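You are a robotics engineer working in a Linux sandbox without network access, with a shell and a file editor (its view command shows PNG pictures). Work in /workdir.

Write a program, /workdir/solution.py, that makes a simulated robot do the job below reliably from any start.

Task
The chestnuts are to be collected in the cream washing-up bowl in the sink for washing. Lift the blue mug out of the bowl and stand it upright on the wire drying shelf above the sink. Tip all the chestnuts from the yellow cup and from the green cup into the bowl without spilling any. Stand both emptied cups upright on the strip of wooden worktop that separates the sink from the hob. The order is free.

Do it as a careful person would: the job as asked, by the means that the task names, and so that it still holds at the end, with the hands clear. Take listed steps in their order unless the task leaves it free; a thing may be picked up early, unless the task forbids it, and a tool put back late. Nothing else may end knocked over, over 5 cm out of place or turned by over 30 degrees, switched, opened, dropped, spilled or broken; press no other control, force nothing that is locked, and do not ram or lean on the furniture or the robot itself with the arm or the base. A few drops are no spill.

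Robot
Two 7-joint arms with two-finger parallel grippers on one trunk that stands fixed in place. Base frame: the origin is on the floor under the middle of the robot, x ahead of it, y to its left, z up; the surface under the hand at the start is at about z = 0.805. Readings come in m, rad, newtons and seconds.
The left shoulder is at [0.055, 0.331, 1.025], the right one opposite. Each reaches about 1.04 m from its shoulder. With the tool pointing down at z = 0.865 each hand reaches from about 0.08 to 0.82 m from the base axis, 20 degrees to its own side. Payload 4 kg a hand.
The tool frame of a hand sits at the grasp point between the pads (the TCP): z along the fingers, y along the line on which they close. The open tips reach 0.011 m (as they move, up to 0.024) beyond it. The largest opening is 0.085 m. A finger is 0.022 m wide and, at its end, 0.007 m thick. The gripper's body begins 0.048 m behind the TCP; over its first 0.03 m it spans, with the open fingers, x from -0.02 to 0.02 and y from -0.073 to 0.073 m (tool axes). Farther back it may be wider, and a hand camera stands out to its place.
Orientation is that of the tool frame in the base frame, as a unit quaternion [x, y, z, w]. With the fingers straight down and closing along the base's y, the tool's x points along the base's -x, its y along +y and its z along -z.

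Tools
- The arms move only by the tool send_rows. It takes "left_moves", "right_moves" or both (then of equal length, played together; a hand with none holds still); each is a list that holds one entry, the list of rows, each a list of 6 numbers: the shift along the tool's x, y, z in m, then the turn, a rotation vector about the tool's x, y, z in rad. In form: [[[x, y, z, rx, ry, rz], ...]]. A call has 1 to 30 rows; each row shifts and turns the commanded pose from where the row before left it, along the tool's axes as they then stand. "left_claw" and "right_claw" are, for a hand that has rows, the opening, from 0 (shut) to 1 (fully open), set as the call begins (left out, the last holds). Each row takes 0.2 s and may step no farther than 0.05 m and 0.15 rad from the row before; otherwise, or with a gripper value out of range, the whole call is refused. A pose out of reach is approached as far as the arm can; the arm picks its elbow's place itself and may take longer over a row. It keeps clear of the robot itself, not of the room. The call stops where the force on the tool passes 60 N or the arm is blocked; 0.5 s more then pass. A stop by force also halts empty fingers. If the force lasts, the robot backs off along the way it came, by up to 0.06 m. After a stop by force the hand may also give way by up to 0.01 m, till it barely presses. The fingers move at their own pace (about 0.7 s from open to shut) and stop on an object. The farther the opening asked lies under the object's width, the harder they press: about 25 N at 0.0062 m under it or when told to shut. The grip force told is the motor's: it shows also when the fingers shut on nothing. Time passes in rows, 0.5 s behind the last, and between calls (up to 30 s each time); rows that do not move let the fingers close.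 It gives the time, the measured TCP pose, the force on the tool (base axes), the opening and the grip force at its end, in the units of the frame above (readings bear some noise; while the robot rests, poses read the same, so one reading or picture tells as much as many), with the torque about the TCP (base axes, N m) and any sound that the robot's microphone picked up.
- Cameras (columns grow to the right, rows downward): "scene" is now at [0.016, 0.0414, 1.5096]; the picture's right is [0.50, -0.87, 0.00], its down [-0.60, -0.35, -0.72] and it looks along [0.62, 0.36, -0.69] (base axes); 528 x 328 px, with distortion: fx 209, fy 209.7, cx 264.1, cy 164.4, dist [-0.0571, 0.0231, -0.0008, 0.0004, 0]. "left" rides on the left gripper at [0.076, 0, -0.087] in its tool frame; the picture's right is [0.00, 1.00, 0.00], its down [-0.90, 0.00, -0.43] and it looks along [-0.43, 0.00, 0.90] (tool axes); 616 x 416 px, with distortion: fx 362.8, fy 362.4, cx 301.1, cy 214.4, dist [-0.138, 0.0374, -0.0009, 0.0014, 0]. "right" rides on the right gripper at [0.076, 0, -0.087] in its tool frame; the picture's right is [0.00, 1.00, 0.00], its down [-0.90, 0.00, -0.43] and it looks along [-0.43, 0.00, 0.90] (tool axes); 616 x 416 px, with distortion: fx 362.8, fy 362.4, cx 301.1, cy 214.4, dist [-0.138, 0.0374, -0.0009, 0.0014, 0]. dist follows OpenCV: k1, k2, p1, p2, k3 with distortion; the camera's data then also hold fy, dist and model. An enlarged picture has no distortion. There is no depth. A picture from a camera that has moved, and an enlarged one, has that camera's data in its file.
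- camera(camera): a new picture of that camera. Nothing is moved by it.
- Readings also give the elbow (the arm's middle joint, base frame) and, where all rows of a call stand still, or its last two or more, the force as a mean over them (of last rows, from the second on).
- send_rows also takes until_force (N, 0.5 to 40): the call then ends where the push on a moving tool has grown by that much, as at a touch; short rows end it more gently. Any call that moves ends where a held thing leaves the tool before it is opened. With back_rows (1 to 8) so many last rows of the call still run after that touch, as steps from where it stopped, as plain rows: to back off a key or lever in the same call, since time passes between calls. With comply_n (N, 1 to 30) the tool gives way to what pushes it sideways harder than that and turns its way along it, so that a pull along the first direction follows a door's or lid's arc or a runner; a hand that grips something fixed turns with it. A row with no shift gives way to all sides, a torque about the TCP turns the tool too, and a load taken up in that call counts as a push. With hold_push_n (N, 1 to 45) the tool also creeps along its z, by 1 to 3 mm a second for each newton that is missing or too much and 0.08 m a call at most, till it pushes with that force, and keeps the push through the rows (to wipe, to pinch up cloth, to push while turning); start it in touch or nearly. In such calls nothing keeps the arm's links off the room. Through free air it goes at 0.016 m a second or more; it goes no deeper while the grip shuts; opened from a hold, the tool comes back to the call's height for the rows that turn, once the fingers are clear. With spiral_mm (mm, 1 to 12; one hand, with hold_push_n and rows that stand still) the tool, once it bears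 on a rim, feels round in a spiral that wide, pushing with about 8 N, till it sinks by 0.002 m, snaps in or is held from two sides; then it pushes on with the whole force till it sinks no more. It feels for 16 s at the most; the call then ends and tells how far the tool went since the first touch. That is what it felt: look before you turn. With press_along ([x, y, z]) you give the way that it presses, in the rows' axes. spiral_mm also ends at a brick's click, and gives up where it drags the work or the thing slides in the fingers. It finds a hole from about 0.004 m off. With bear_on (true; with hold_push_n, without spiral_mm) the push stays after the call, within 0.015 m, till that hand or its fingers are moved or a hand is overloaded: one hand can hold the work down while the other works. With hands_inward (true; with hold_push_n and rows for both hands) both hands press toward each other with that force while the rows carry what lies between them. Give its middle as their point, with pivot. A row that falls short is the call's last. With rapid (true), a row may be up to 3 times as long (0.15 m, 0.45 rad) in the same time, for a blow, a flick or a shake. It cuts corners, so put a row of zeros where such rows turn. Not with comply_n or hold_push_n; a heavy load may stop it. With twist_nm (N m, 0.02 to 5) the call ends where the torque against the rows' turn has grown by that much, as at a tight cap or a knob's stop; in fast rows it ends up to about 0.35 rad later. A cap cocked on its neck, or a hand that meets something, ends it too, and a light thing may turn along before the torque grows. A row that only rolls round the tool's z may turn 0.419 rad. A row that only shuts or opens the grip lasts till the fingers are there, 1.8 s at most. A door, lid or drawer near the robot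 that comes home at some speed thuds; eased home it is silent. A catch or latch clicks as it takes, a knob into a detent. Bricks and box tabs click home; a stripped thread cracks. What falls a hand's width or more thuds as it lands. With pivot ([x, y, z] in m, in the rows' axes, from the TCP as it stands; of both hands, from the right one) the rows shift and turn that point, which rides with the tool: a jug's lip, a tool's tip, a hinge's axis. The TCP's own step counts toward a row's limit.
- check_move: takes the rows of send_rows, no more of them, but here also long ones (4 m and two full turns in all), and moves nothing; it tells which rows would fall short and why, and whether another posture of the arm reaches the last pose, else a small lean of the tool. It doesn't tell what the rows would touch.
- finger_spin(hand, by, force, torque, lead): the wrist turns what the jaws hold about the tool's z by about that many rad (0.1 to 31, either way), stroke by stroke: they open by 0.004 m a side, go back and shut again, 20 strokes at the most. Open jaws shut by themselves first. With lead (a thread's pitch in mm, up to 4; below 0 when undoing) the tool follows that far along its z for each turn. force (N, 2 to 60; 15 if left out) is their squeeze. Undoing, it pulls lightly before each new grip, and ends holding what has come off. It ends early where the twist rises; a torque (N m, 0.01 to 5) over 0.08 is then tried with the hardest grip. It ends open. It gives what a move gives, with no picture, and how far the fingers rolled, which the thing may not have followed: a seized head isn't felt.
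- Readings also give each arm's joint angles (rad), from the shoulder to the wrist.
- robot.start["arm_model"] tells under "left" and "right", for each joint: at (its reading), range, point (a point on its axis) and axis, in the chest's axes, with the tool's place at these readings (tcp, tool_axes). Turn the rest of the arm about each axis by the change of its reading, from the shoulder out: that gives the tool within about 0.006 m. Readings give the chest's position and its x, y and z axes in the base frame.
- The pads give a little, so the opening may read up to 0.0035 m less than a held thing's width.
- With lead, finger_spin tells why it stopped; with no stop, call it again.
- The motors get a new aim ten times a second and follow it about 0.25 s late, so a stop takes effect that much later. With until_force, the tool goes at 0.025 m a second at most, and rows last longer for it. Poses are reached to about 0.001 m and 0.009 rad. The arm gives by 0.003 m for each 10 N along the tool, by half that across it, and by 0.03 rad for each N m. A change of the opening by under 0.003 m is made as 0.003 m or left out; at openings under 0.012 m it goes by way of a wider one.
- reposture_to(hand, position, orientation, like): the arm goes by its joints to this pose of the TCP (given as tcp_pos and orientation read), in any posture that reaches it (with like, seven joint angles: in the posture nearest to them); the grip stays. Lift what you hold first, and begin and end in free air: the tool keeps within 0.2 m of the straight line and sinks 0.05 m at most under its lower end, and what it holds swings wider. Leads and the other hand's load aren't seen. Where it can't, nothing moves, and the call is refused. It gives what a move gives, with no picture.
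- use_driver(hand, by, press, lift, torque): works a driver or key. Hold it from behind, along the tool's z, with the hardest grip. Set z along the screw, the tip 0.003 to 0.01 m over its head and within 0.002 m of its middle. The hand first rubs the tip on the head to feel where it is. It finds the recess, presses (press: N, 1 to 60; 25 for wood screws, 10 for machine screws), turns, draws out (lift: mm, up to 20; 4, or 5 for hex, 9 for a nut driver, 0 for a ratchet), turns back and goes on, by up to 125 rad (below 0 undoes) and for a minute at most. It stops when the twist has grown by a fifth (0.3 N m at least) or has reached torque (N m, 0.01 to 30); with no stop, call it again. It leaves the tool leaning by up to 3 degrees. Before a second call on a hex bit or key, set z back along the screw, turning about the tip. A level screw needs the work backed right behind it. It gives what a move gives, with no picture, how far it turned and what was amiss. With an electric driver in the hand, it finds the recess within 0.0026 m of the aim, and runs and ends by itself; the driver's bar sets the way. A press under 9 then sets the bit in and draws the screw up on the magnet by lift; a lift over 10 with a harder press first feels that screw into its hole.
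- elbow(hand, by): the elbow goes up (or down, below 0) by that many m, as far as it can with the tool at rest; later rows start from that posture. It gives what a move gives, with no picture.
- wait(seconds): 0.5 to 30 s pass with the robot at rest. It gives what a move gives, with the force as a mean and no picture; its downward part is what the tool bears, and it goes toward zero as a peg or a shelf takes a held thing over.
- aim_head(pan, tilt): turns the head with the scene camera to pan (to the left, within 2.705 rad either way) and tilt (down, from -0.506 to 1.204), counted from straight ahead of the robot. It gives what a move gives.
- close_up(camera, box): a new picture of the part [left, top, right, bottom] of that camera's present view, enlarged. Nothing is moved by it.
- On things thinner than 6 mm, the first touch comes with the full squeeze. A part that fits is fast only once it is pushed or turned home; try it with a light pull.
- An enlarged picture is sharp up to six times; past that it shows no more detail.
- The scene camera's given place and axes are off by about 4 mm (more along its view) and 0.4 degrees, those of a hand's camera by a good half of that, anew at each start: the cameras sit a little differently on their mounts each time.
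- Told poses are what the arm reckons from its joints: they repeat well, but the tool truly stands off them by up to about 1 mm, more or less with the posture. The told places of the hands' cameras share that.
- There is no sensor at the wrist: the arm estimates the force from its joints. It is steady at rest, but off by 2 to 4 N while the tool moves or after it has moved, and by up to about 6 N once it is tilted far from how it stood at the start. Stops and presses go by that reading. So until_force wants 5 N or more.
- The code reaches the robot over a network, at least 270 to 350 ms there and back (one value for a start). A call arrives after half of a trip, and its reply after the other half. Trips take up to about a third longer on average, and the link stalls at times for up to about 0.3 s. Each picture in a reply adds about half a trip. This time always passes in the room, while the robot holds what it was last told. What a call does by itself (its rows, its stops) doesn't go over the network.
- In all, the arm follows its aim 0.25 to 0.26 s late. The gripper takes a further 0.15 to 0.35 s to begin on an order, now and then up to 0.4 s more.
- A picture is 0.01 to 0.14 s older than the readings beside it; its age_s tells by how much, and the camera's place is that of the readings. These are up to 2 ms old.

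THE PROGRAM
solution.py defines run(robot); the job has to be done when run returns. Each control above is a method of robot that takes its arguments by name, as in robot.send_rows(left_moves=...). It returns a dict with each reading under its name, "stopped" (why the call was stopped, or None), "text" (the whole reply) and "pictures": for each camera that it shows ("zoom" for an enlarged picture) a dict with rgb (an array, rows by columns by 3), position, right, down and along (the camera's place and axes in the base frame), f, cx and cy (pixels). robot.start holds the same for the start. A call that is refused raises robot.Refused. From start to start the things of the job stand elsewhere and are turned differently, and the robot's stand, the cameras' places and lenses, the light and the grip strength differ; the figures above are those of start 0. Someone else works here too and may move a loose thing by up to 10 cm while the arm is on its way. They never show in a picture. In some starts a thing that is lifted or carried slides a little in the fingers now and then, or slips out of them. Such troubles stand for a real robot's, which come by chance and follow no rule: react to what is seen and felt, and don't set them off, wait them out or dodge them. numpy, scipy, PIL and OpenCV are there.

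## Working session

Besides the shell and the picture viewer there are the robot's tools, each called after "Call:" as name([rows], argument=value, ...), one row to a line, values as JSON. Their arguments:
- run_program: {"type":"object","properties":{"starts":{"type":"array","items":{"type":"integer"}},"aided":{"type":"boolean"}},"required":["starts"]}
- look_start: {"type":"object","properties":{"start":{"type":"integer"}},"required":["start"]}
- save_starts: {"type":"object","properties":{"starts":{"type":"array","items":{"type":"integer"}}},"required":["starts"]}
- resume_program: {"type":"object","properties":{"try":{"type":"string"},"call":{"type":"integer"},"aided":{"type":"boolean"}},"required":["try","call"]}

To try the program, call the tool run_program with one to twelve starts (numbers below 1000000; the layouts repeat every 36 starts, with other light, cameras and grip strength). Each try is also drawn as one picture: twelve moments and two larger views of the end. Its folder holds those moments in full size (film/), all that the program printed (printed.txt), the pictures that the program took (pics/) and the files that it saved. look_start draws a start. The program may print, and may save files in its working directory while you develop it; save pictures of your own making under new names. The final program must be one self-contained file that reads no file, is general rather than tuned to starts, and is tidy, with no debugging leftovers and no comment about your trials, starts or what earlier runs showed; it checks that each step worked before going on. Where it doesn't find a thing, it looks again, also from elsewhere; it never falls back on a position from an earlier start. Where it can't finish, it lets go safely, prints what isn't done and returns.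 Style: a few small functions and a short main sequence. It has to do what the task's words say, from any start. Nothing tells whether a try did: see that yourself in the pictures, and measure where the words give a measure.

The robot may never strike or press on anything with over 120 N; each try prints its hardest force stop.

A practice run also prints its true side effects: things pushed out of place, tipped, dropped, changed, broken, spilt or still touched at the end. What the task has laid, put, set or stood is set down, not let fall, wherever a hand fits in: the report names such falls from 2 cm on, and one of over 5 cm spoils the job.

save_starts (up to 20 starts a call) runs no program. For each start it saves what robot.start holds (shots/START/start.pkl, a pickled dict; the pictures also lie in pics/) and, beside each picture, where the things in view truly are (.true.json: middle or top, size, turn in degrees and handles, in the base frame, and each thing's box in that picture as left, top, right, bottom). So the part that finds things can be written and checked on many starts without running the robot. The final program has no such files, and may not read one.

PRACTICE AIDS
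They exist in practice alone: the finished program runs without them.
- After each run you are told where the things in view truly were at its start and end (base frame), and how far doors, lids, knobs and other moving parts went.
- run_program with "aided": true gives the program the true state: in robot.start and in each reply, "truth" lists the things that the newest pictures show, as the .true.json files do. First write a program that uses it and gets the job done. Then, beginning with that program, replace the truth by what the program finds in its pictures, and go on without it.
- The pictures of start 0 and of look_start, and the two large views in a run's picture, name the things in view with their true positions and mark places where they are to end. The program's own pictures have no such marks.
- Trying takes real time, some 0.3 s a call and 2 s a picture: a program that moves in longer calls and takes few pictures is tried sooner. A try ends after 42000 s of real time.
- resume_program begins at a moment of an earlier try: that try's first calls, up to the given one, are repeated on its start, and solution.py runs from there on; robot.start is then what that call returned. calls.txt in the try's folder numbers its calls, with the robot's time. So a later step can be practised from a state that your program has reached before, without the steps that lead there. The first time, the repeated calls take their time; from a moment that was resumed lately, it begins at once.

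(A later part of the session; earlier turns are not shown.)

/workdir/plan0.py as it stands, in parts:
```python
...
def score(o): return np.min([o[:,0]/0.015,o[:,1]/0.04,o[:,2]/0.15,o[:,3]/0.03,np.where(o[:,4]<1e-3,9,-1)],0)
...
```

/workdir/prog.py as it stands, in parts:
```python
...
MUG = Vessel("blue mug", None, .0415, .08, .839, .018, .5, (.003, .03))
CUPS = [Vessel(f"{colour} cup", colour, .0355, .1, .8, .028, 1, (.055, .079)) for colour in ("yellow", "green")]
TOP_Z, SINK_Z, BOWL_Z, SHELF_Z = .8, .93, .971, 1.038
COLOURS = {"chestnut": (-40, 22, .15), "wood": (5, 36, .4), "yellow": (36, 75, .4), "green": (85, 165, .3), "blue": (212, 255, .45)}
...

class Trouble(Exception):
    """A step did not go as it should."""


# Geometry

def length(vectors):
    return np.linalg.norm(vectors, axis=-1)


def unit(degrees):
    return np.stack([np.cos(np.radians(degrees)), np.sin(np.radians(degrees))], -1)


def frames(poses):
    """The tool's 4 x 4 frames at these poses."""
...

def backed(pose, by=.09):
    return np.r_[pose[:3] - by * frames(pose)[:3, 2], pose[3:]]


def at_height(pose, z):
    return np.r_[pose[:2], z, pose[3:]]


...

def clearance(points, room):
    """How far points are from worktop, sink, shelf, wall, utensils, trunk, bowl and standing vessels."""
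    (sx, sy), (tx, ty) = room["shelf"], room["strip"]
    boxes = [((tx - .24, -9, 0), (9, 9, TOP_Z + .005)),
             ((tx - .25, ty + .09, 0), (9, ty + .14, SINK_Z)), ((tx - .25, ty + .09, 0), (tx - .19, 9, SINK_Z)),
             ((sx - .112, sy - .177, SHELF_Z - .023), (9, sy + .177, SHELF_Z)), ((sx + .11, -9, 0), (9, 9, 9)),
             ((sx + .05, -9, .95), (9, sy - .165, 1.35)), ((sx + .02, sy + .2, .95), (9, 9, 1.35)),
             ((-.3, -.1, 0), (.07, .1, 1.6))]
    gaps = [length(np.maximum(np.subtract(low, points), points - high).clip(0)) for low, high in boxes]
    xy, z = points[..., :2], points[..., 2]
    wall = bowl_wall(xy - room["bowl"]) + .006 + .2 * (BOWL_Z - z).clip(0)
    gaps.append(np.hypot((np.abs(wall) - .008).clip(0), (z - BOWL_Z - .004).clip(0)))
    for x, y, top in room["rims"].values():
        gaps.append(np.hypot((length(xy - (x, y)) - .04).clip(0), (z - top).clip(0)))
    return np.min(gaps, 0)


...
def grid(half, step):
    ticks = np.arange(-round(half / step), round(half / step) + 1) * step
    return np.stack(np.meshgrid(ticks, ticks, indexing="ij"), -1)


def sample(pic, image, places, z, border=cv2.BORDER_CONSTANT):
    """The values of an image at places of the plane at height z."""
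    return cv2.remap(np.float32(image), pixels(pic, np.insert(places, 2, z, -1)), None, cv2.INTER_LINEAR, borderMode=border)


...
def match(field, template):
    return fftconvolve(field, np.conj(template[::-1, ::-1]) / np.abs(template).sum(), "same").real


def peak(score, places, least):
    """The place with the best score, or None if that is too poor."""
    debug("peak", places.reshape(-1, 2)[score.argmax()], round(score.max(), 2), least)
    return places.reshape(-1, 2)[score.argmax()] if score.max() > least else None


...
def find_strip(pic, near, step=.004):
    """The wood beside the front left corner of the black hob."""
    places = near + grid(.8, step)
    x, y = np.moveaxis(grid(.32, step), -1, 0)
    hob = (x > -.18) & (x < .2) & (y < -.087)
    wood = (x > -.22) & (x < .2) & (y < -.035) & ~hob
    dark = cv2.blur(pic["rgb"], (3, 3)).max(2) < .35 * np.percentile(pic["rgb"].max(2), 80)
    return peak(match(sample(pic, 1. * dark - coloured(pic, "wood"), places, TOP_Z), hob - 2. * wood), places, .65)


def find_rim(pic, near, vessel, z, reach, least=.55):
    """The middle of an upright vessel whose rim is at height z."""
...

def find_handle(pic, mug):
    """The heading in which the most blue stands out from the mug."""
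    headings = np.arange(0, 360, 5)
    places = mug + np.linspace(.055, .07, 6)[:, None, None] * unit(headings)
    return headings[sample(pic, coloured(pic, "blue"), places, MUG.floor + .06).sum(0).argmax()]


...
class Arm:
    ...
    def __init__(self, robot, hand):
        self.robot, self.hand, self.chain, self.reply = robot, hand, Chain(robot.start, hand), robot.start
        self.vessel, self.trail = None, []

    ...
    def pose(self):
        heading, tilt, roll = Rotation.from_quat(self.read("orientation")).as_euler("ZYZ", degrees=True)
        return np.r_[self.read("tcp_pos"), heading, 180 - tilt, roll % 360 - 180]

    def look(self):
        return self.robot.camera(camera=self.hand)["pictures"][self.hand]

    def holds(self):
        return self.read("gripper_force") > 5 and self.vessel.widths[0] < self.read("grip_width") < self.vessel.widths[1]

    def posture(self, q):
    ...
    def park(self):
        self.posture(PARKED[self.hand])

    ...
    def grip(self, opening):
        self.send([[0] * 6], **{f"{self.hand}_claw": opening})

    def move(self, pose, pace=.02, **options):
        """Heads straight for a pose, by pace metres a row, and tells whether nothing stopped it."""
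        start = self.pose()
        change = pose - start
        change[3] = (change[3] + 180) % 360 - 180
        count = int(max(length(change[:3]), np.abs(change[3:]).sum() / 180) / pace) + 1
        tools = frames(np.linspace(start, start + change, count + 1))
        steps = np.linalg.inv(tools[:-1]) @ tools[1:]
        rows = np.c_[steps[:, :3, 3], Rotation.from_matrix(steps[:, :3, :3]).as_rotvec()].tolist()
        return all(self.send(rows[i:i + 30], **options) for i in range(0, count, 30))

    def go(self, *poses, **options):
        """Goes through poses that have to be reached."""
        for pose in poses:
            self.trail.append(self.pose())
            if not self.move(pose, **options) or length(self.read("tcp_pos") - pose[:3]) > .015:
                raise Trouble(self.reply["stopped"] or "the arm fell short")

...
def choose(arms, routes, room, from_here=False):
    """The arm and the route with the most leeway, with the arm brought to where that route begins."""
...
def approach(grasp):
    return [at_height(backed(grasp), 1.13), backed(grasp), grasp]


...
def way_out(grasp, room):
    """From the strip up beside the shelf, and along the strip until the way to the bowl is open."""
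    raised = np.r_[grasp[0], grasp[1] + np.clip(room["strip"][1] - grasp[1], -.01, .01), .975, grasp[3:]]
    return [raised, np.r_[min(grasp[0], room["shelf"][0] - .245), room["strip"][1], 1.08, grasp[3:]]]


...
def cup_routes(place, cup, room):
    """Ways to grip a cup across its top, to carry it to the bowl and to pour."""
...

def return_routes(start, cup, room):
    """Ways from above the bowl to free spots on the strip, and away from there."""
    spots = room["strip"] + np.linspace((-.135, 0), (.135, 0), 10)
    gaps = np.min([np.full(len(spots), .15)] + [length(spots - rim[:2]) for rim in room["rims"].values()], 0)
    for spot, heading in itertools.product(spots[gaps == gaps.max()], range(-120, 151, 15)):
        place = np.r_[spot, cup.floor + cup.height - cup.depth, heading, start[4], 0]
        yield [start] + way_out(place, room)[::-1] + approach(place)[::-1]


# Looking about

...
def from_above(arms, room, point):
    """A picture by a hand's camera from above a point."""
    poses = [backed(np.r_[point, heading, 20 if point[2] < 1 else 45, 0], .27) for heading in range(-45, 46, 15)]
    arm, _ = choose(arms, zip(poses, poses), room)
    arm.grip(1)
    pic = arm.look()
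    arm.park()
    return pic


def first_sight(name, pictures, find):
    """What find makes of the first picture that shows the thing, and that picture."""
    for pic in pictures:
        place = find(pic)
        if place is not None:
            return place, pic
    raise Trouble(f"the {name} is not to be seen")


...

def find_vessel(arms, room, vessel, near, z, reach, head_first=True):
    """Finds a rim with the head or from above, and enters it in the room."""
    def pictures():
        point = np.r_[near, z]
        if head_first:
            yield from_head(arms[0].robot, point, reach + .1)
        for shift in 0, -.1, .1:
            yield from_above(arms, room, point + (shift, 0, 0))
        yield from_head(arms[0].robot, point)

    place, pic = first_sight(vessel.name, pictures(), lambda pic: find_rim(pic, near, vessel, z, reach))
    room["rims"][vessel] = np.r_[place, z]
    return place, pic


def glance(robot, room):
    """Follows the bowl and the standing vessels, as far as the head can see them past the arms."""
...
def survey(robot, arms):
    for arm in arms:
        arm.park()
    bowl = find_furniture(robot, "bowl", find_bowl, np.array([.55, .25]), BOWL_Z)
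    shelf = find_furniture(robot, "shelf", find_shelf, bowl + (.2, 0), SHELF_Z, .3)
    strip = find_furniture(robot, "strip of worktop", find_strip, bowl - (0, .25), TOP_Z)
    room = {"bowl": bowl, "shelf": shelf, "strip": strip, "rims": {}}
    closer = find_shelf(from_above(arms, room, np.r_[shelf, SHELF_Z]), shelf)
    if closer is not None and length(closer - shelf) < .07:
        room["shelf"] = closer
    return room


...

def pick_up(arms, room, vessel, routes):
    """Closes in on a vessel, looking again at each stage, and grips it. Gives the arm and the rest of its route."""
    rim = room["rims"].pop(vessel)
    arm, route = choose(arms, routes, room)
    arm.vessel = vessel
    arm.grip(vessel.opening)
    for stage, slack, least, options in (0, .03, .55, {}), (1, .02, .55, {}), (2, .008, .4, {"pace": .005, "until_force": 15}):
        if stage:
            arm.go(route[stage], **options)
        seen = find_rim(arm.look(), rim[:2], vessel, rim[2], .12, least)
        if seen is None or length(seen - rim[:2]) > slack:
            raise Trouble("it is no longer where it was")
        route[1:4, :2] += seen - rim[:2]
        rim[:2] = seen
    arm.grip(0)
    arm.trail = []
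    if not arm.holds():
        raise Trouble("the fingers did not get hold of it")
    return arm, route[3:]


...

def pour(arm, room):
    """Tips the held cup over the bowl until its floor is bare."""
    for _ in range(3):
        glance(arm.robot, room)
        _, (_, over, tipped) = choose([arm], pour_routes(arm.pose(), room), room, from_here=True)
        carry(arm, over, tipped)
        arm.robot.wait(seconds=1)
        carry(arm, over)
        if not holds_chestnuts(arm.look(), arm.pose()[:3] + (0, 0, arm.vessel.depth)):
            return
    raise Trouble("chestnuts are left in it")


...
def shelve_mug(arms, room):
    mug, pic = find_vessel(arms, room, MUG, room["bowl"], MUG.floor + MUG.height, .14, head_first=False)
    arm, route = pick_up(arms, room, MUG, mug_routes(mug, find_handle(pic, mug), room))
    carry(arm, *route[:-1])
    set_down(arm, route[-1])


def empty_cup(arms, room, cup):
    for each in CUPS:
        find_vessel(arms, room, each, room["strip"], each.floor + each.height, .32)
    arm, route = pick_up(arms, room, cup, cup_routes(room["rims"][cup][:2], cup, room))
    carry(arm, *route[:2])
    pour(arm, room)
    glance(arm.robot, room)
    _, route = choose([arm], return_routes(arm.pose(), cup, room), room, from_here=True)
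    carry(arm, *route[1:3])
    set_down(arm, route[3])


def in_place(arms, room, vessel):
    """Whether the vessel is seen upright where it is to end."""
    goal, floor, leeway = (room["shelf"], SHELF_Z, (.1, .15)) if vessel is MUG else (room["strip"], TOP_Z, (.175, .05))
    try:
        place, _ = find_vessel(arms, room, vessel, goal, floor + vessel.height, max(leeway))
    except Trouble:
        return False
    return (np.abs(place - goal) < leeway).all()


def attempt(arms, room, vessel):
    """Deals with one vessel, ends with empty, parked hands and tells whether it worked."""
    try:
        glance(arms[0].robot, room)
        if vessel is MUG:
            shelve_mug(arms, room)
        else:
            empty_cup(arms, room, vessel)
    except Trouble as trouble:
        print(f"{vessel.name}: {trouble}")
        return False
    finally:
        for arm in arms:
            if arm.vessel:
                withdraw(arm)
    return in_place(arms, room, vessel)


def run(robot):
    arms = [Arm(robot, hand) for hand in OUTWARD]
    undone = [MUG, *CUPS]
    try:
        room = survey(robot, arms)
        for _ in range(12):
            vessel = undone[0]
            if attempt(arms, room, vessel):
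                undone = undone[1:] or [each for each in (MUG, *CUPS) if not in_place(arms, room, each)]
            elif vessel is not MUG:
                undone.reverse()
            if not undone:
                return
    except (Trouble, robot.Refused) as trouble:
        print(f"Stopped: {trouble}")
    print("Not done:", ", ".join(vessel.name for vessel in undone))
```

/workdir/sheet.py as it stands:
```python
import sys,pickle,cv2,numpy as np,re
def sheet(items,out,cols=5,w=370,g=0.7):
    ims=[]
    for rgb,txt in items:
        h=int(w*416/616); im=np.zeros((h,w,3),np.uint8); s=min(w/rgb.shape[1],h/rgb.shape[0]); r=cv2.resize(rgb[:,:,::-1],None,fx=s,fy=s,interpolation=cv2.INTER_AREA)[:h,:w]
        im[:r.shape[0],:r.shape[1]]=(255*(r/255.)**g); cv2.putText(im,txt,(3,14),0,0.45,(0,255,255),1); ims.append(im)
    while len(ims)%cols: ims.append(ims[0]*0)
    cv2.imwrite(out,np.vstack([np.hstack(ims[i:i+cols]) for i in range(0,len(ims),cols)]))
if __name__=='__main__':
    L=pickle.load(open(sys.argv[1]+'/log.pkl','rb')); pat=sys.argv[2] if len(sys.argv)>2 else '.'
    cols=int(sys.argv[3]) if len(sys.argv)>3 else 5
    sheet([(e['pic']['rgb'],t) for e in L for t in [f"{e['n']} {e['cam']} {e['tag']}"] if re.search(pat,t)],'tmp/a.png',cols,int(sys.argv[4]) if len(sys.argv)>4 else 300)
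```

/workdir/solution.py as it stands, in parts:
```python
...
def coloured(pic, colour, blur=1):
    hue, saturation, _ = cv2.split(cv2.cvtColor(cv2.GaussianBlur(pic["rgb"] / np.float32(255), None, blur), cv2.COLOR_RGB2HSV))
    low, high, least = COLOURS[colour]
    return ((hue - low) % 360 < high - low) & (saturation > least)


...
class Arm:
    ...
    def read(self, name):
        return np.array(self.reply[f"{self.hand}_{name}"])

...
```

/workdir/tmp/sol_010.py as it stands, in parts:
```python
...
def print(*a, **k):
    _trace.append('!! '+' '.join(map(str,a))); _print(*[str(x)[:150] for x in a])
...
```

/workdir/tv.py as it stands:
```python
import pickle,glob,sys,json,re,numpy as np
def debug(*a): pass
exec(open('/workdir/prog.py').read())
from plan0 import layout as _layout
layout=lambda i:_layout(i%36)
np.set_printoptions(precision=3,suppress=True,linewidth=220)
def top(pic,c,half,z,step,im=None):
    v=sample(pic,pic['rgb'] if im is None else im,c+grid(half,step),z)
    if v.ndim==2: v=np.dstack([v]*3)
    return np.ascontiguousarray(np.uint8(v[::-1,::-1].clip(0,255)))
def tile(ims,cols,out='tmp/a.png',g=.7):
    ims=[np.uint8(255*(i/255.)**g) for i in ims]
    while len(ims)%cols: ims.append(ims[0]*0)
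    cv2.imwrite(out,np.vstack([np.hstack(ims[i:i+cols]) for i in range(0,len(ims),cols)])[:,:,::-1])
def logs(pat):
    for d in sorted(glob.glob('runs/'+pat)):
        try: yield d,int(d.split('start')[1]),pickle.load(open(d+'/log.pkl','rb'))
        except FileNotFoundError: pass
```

```bash
cd /workdir && cp tmp/sol_010.py solution.py && cat > t10.py <<'E'
exec(open('/workdir/tv.py').read())
from sheet import sheet
it=[]
for s in (73,82,88):
    L=pickle.load(open(f'runs/010_start{s}/log.pkl','rb'))
    for e in L[-6:]:
        if e['cam']!='scene': it.append((e['pic']['rgb'],f"{s} {e['n']} {e['cam']}"))
L=pickle.load(open('runs/010_start100/log.pkl','rb'))
B,_=layout(100)
e=[e for e in L if e['cam']=='scene'][2]; pic=e['pic']; print(e['tag'])
dark = cv2.blur(pic["rgb"], (3, 3)).max(2) < .35 * np.percentile(pic["rgb"].max(2), 80)
it+= [(pic['rgb'],'100'),(top(pic,B-(.02,.31),.5,.8,.003),'100 top'),(top(pic,B-(.02,.31),.5,.8,.003,127+127*(1.*dark-coloured(pic,'wood'))),'dark-wood'),([e for e in L if e['cam']=='zoom'][-1]['pic']['rgb'],'100 end')]
sheet(it,'tmp/a.png',4,390)
E
python t10.py
```

```text
survey/find_furniture/from_head
```

View /workdir/tmp/a.png

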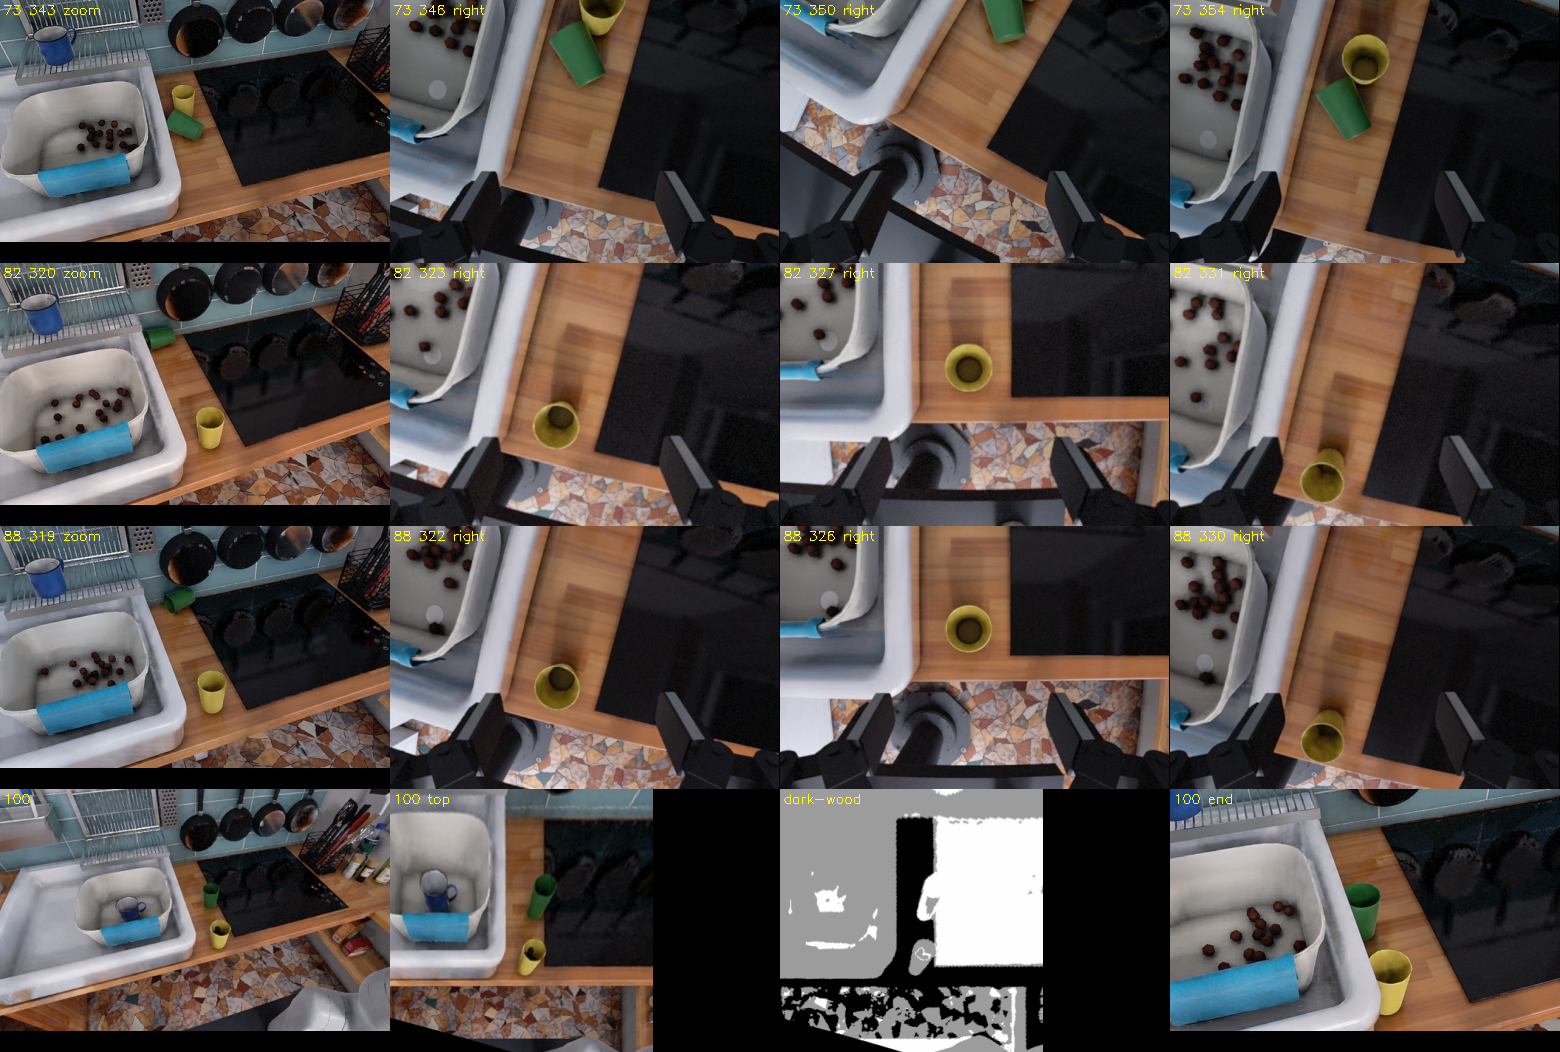

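```bash
cd /workdir && cat > t11.py <<'E'
exec(open('/workdir/tv.py').read())
D=[]
for d,i,L in logs('0*'):
    if d[5:8] not in('007','008','009','010'): continue
    e=[e for e in L if e['cam']=='scene' and 'survey' in e['tag']]
    if len(e)>=3: D.append((i,e[-1]['pic']))
pickle.dump(D,open('tmp/strips.pkl','wb')); print(len(D))
def variant(pic,near,w,band,nogreen,step=.004):
    places = near + grid(.8, step)
    x, y = np.moveaxis(grid(.32, step), -1, 0)
    hob = (x > -.18) & (x < .2) & (y < -.087)
    wood = (x > -.22) & (x < .2) & (y < band) & ~hob
    dark = cv2.blur(pic["rgb"], (3, 3)).max(2) < .35 * np.percentile(pic["rgb"].max(2), 80)
    if nogreen: dark=dark&~coloured(pic,'green')&~coloured(pic,'yellow')
    s=match(sample(pic, 1. * dark - coloured(pic, "wood"), places, TOP_Z), hob - w * wood)
    k=s.argmax(); p=places.reshape(-1,2)[k]
    return p,s.max(),(s*(length(places-p)>.15)).max()
for v in ((2.,-.035,0),(1.,-.035,0),(1.,-.035,1),(1.,0,0),(1.,0,1),(1.5,-.01,1)):
    R=[]
    for i,pic in D:
        B,_=layout(i); p,s,s2=variant(pic,B-(0,.25),*v); R.append([*(p-B+(.02,.31))*1e3,s,s-s2,s2])
    R=np.array(R); print(v,'min',R.min(0).round(2),'max',R.max(0).round(2),'mean',R.mean(0).round(1)[:2])
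E
python t11.py
```

```text
40
(2.0, -0.035, 0) min [-4.   -8.    0.76  0.14  0.55] max [16.   56.    0.97  0.34  0.73] mean [5.3 1.2]
(1.0, -0.035, 0) min [ -4.   -12.     0.81   0.08   0.65] max [16.    8.    0.97  0.21  0.82] mean [ 7.1 -3.4]
(1.0, -0.035, 1) min [ -4.   -12.     0.81   0.08   0.65] max [16.    8.    0.97  0.21  0.82] mean [ 6.8 -3.3]
(1.0, 0, 0) min [ -4.   -12.     0.78   0.06   0.65] max [16.    8.    0.98  0.23  0.84] mean [ 6.7 -3.2]
(1.0, 0, 1) min [ -4.   -12.     0.79   0.06   0.66] max [16.    8.    0.97  0.21  0.83] mean [ 6.7 -3.3]
(1.5, -0.01, 1) min [ -4.   -12.     0.76   0.09   0.59] max [16.    8.    0.97  0.27  0.79] mean [ 5.6 -2. ]
```

```bash
cd /workdir && cat > t11b.py <<'E'
exec(open('/workdir/tv.py').read())
D=pickle.load(open('tmp/strips.pkl','rb')); out=[]
for i,pic in D:
    B,_=layout(i); step=.004; places = B-(0,.25) + grid(.8, step)
    x, y = np.moveaxis(grid(.32, step), -1, 0)
    hob = (x > -.18) & (x < .2) & (y < -.087)
    wood = (x > -.22) & (x < .2) & (y < -.035) & ~hob
    dark = cv2.blur(pic["rgb"], (3, 3)).max(2) < .35 * np.percentile(pic["rgb"].max(2), 80)
    s=match(sample(pic, 1. * dark - coloured(pic, "wood"), places, TOP_Z), hob - 1. * wood)
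    loc=(s==cv2.dilate(s,np.ones((21,21))))&(s>.4); o=np.argsort(-s[loc])
    P=places[loc][o]-B+(.02,.31); S=s[loc][o]
    if len(S)>1: out.append((round(S[0]-S[1],2),i,round(S[1],2),P[1].round(2).tolist()))
print(sorted(out)[:8])
E
python t11b.py
```

```text
[(np.float64(0.08), 46, np.float64(0.76), [0.15, -0.01]), (np.float64(0.1), 82, np.float64(0.74), [0.14, -0.0]), (np.float64(0.1), 100, np.float64(0.71), [0.15, 0.0]), (np.float64(0.11), 48, np.float64(0.81), [0.15, 0.0]), (np.float64(0.11), 550007, np.float64(0.81), [0.11, -0.0]), (np.float64(0.12), 62, np.float64(0.73), [0.1, 0.0]), (np.float64(0.12), 62, np.float64(0.74), [0.1, 0.0]), (np.float64(0.12), 98, np.float64(0.73), [0.09, 0.0])]
```

```bash
cd /workdir && cp prog.py old/prog_010.py && python - <<'E'
s=open('prog.py').read()
def rep(a,b):
    global s
    assert s.count(a)==1,(s.count(a),a)
    s=s.replace(a,b)
def between(a,b,new):
    global s
    i,j=s.index(a),s.index(b); assert i<j
    s=s[:i]+new+s[j:]

rep('''    return peak(match(sample(pic, 1. * dark - coloured(pic, "wood"), places, TOP_Z), hob - 2. * wood), places, .65)''',
    '''    return peak(match(sample(pic, 1. * dark - coloured(pic, "wood"), places, TOP_Z), 1. * hob - wood), places, .7)''')
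rep("((sx + .11, -9, 0), (9, 9, 9)),","((sx + .13, -9, 0), (9, 9, 9)),")
rep('''def backed(pose, by=.09):''','''def pose_of(point, rotation):
    heading, tilt, roll = rotation.as_euler("ZYZ", degrees=True)
    return np.r_[point, (heading + 135) % 360 - 135, 180 - tilt, roll % 360 - 180]


def backed(pose, by=.09):''')
rep('''        heading, tilt, roll = Rotation.from_quat(self.read("orientation")).as_euler("ZYZ", degrees=True)
        return np.r_[self.read("tcp_pos"), heading, 180 - tilt, roll % 360 - 180]
''','''        return pose_of(self.read("tcp_pos"), Rotation.from_quat(self.read("orientation")))
''')
rep("change[3] = (change[3] + 180) % 360 - 180","change[3:] = (change[3:] + 180) % 360 - 180")
rep('''def find_handle(pic, mug):''','''def find_fallen(pic, near, cup, z, reach, least=.7):
    """The middle of a cup that lies with its axis at height z, and the heading from its mouth to its foot."""
    mask = cv2.GaussianBlur(np.float32(coloured(pic, cup.lining)), None, 1.5)
    places = near + grid(reach, .004)
    blob = peak(match(sample(pic, mask, places, z), np.ones((13, 13))), places, .6)
    if blob is None:
        return None
    along, around = np.reshape(np.meshgrid(np.linspace(-.05, .05, 5), np.arange(0, 360, 30)), (2, -1, 1))
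    across, up = np.hsplit((LYING_RADIUS - .08 * along) * unit(around[:, 0]), 2)
    headings, middles = np.arange(0, 360, 5)[:, None], blob + grid(.03, .002).reshape(-1, 1, 2)
    walls = along * unit(headings) + across * unit(headings + 90)
    heights = np.tile(z + up - .08 * along, (len(headings), 1))[:, 0]
    cover = sample(pic, mask, middles + walls.reshape(-1, 2), heights, cv2.BORDER_REPLICATE)
    lies = np.insert(middles.repeat(len(headings), 1), 2, headings.T, -1)
    return peak(cover.reshape(len(middles), len(headings), -1).mean(2), lies, least)


def find_handle(pic, mug):''')
rep('''    debug("peak", places.reshape(-1, 2)[score.argmax()], round(score.max(), 2), least)
    return places.reshape(-1, 2)[score.argmax()] if score.max() > least else None''',
'''    debug("peak", places.reshape(score.size, -1)[score.argmax()], round(score.max(), 2), least)
    return places.reshape(score.size, -1)[score.argmax()] if score.max() > least else None''')
rep('''TOP_Z, SINK_Z, BOWL_Z''','''LYING_RADIUS = .032
TOP_Z, SINK_Z, BOWL_Z''')
rep('''    def holds(self):
        return self.read("gripper_force") > 5 and self.vessel.widths[0] < self.read("grip_width") < self.vessel.widths[1]
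''','''    def holds(self, least=.003, most=.08):
        return self.read("gripper_force") > 5 and least < self.read("grip_width") < most
''')
between("def return_routes(","# Looking about",'''def free_spots(room):
    spots = room["strip"] + np.linspace((-.135, 0), (.135, 0), 10)
    gaps = np.min([np.full(len(spots), .15)] + [length(spots - rim[:2]) for rim in room["rims"].values()], 0)
    return spots[gaps == gaps.max()]


def return_routes(start, cup, room):
    """Ways from above the bowl to free spots on the strip, and away from there."""
    for spot, heading in itertools.product(free_spots(room), range(-120, 151, 15)):
        place = np.r_[spot, cup.floor + cup.height - cup.depth, heading, start[4], 0]
        yield [start] + way_out(place, room)[::-1] + approach(place)[::-1]


def righting_routes(lie, z, cup, room):
    """Ways to grip a lying cup near its mouth, to draw it into the open, to roll it upright and to stand it."""
    axis = np.r_[unit(lie[2]), 0]
    middle = np.r_[lie[:2], z] - (cup.height / 2 - cup.depth) * axis
    limit = (room["shelf"][0] - .19, np.inf) if in_sink(lie, room) else (room["shelf"][0], room["strip"][1])
    for tilt, lean, roll in itertools.product((10, 25, 40, 55), (-20, 0, 20), (0, 180)):
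        tool = frames([0, 0, 0, lie[2], tilt, roll])[:3, :3]
        grasp = pose_of(middle, Rotation.from_rotvec(lean * axis, degrees=True) * Rotation.from_matrix(tool))
        drawn = np.r_[np.minimum(grasp[:2], limit), z + .025, grasp[3:]]
        lifted = at_height(drawn, z + .16)
        for spot, heading, turn in itertools.product(free_spots(room)[[0, -1]], range(-30, 121, 30), (0, -360)):
            upright = grasp[5] + (roll + 180 - grasp[5]) % 360 + turn
            place = np.r_[spot, cup.floor + cup.height - cup.depth, heading, 85 - tilt, upright]
            raised, gate = way_out(place, room)
            yield approach(grasp) + [drawn, lifted, (lifted + gate) / 2, gate, raised, place]


''')
rep('''def clearance(points, room):''','''def in_sink(place, room):
    return place[1] > room["strip"][1] + .11


def clearance(points, room):''')
rep('''    poses = [backed(np.r_[point, heading, 20 if point[2] < 1 else 45, 0], .27) for heading in range(-45, 46, 15)]''',
'''    tilt = 20 if point[2] < 1 and point[0] < .8 else 45
    poses = [backed(np.r_[point, heading, tilt, 0], .27) for heading in range(-45, 46, 15)]''')
rep('''class Trouble(Exception):
    """A step did not go as it should."""
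''','''class Trouble(Exception):
    """A step did not go as it should."""


class Unseen(Trouble):
    """A thing is in none of the pictures taken for it."""
''')
rep('raise Trouble(f"the {name} is not to be seen")','raise Unseen(f"the {name} is not to be seen")')
rep('''def find_vessel(arms, room, vessel, near, z, reach, head_first=True):
    """Finds a rim with the head or from above, and enters it in the room."""''','''def find_vessel(arms, room, vessel, near, z, reach, head_first=True, find=find_rim):
    """Finds a vessel with the head or from above, and enters it in the room."""''')
rep('''lambda pic: find_rim(pic, near, vessel, z, reach))
    room["rims"][vessel] = np.r_[place, z]''','''lambda pic: find(pic, near, vessel, z, reach))
    room["rims"][vessel] = np.r_[place[:2], z]''')
rep('''"strip": strip, "rims": {}}''','''"strip": strip, "rims": {}, "full": set(CUPS)}''')
between("def pick_up(","def pour(",'''def pick_up(arms, room, vessel, routes, find=find_rim):
    """Closes in on a vessel, looking again at each stage, and grips it. Gives the arm and the rest of its route."""
    rim = room["rims"].pop(vessel)
    arm, route = choose(arms, routes, room)
    arm.vessel = vessel
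    arm.grip(vessel.opening)
    gently = {"pace": .005, "until_force": 15}
    for stage, slack, least, options in (0, .03, .55, {}), (1, .02, .55, {}), (2, .008, .4, gently):
        if stage:
            arm.go(route[stage], **options)
        seen = find(arm.look(), rim[:2], vessel, rim[2], .12, least)
        if seen is None or length(seen[:2] - rim[:2]) > slack:
            raise Trouble("it is no longer where it was")
        route[1:4, :2] += seen[:2] - rim[:2]
        rim[:2] = seen[:2]
    arm.grip(0)
    arm.trail = []
    if not arm.holds(*vessel.widths):
        raise Trouble("the fingers did not get hold of it")
    return arm, route[3:]


def carry(arm, *poses):
    for pose in poses:
        arm.go(pose)
        arm.look()  # debug
        if not arm.holds(*arm.vessel.widths):
            raise Trouble("it slipped in the fingers")


def lower(arm, z):
    """Sinks towards height z until the hand gets no further, and tells whether something stopped it."""
    before = np.inf
    while before - arm.pose()[2] > .005:
        before = arm.pose()[2]
        if arm.move(at_height(arm.pose(), z), pace=.0022, until_force=6):
            return False
    return True


def let_go(arm, back=.09):
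    arm.grip(arm.vessel.opening)
    arm.move(backed(arm.pose(), back), pace=.015)
    arm.move(at_height(arm.pose(), max(arm.pose()[2], 1.13)))
    arm.vessel = None
    arm.park()


def set_down(arm, pose):
    arm.go(at_height(pose, pose[2] + .045))
    if not lower(arm, pose[2] - .03):
        raise Trouble("nothing bears it")
    if arm.pose()[2] > pose[2] + .038:
        raise Trouble("something is in the way under it")
    let_go(arm)


def withdraw(arm):
    """Takes back whatever the hand still holds, lets go and parks the arm."""
    if arm.holds() and arm.trail:
        grasp, *trail = arm.trail
        for pose in trail[::-1]:
            arm.move(pose)
        arm.move(at_height(grasp, grasp[2] + .045))
        lower(arm, grasp[2] - .05)
    sunk = arm.vessel.floor + arm.vessel.height + .02 - arm.pose()[2]
    let_go(arm, np.clip(sunk / unit(arm.pose()[4])[0], 0, .09))


''')
between("def empty_cup(","def run(",'''def empty_cup(arms, room, cup):
    arm, route = pick_up(arms, room, cup, cup_routes(room["rims"][cup][:2], cup, room))
    carry(arm, *route[:2])
    pour(arm, room)
    room["full"].discard(cup)
    glance(arm.robot, room)
    _, route = choose([arm], return_routes(arm.pose(), cup, room), room, from_here=True)
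    carry(arm, *route[1:3])
    set_down(arm, route[3])


def right_cup(arms, room, cup):
    """Stands a cup that has fallen over, on the worktop or in the bowl, on the strip."""
    lie, _ = find_vessel(arms, room, cup, room["strip"], TOP_Z + .05, .5, find=find_fallen)
    if cup in room["full"]:
        print(f"{cup.name}: it fell before it was emptied, so chestnuts may be spilled")
    z = (MUG.floor if in_sink(lie, room) else TOP_Z) + LYING_RADIUS
    lie, _ = find_vessel(arms, room, cup, lie[:2], z, .1, head_first=False, find=find_fallen)
    arm, route = pick_up(arms, room, cup, righting_routes(lie, z, cup, room), find_fallen)
    carry(arm, *route[:-1])
    set_down(arm, route[-1])


def stands(arms, room, vessel):
    """Whether the vessel is seen upright about the place where it is to end."""
    near, floor, reach = (room["shelf"], SHELF_Z, .15) if vessel is MUG else (room["strip"], TOP_Z, .32)
    try:
        find_vessel(arms, room, vessel, near, floor + vessel.height, reach)
    except Unseen:
        room["rims"].pop(vessel, None)
    return vessel in room["rims"]


def done(arms, room, vessel):
    goal, leeway = (room["shelf"], (.1, .15)) if vessel is MUG else (room["strip"], (.175, .05))
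    return (vessel not in room["full"] and stands(arms, room, vessel)
            and (np.abs(room["rims"][vessel][:2] - goal) < leeway).all())


def attempt(arms, room, vessel):
    """Deals with one vessel and ends with empty, parked hands."""
    try:
        glance(arms[0].robot, room)
        if vessel is MUG:
            shelve_mug(arms, room)
        elif vessel in [cup for cup in CUPS if stands(arms, room, cup)]:
            empty_cup(arms, room, vessel)
        else:
            right_cup(arms, room, vessel)
    except Trouble as trouble:
        print(f"{vessel.name}: {trouble}")
    finally:
        for arm in arms:
            if arm.vessel:
                withdraw(arm)


''')
rep('''            if attempt(arms, room, vessel):
                undone = undone[1:] or [each for each in (MUG, *CUPS) if not in_place(arms, room, each)]''','''            attempt(arms, room, vessel)
            if done(arms, room, vessel):
                undone = undone[1:] or [each for each in (MUG, *CUPS) if not done(arms, room, each)]''')
rep("        self.vessel, self.trail = None, []","        self.vessel, self.trail = None, []")
open('prog.py','w').write(s)
E
cat > t12.py <<'E'
exec(open('/workdir/tv.py').read())
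import time
def debug(*a): print('     ',*a)
for s in (73,82,88):
    L=pickle.load(open(f'runs/010_start{s}/log.pkl','rb')); B,_=layout(s); S=B-(.02,.31)
    t=[t for t in L[-6]['truth'] if t['name']=='plastic cup' and t['tilt']>45][0]; print(s,t['centre'],t['yaw'])
    for e in L[-7:]:
        t0=time.time(); r=find_fallen(e['pic'],S,CUPS[1],.832,.5); print('  ',e['cam'],r,round(time.time()-t0,1))
E
python t12.py | grep -v 'peak.* 0.0 0.6'
```

```text
73 [0.663, -0.153, 0.833] 135.0
      peak [ 0.688 -0.13 ] 1.0 0.6
      peak [ 0.668 -0.14  25.   ] 0.76 0.7
   zoom [ 0.668 -0.14  25.   ] 1.0
      peak [ 0.688 -0.13 ] 0.99 0.6
      peak [ 0.672 -0.136 15.   ] 0.72 0.7
   scene [ 0.672 -0.136 15.   ] 0.6
      peak [ 0.688 -0.13 ] 1.0 0.6
      peak [ 0.672 -0.138 25.   ] 0.75 0.7
   zoom [ 0.672 -0.138 25.   ] 0.6
      peak [ 0.68  -0.134] 0.99 0.6
      peak [  0.67   -0.142 225.   ] 0.8 0.7
   right [  0.67   -0.142 225.   ] 0.6
      peak [ 0.656 -0.158] 0.98 0.6
      peak [  0.686  -0.134 215.   ] 0.95 0.7
   right [  0.686  -0.134 215.   ] 0.7
      peak [ 0.676 -0.138] 0.99 0.6
      peak [  0.666  -0.148 225.   ] 0.78 0.7
   right [  0.666  -0.148 225.   ] 0.5
      peak [ 0.688 -0.13 ] 0.99 0.6
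      peak [ 0.672 -0.136 15.   ] 0.71 0.7
   scene [ 0.672 -0.136 15.   ] 0.5
82 [0.957, -0.209, 0.832] -153.0
      peak [ 0.976 -0.196] 1.0 0.6
      peak [  0.976  -0.198 285.   ] 0.8 0.7
   zoom [  0.976  -0.198 285.   ] 0.5
      peak [ 0.98  -0.204] 1.0 0.6
      peak [  0.978  -0.2   290.   ] 0.78 0.7
   scene [  0.978  -0.2   290.   ] 0.6
      peak [ 0.976 -0.196] 1.0 0.6
      peak [  0.976  -0.2   285.   ] 0.81 0.7
   zoom [  0.976  -0.2   285.   ] 0.5
      peak [ 0.852 -0.548] 0.11 0.6
   right None 0.0
      peak [ 0.46 -0.56] 0.09 0.6
   right None 0.0
      peak [ 0.876 -0.536] 0.16 0.6
   right None 0.0
      peak [ 0.98  -0.204] 1.0 0.6
      peak [  0.978  -0.2   290.   ] 0.78 0.7
   scene [  0.978  -0.2   290.   ] 0.6
88 [0.999, -0.273, 0.835] -161.0
      peak [ 1.018 -0.284] 1.0 0.6
      peak [  1.014  -0.274 295.   ] 0.86 0.7
   zoom [  1.014  -0.274 295.   ] 0.6
      peak [ 1.022 -0.284] 1.0 0.6
      peak [  1.018  -0.282 340.   ] 0.81 0.7
   scene [  1.018  -0.282 340.   ] 0.8
      peak [ 1.018 -0.288] 1.0 0.6
      peak [  1.014  -0.274 295.   ] 0.85 0.7
   zoom [  1.014  -0.274 295.   ] 0.5
      peak [ 0.894 -0.536] 0.09 0.6
   right None 0.0
      peak [ 0.506 -0.56 ] 0.02 0.6
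   right None 0.0
      peak [ 0.93 -0.54] 0.12 0.6
   right None 0.0
      peak [ 1.022 -0.284] 1.0 0.6
      peak [  1.02   -0.282 340.   ] 0.81 0.7
   scene [  1.02   -0.282 340.   ] 0.4
```

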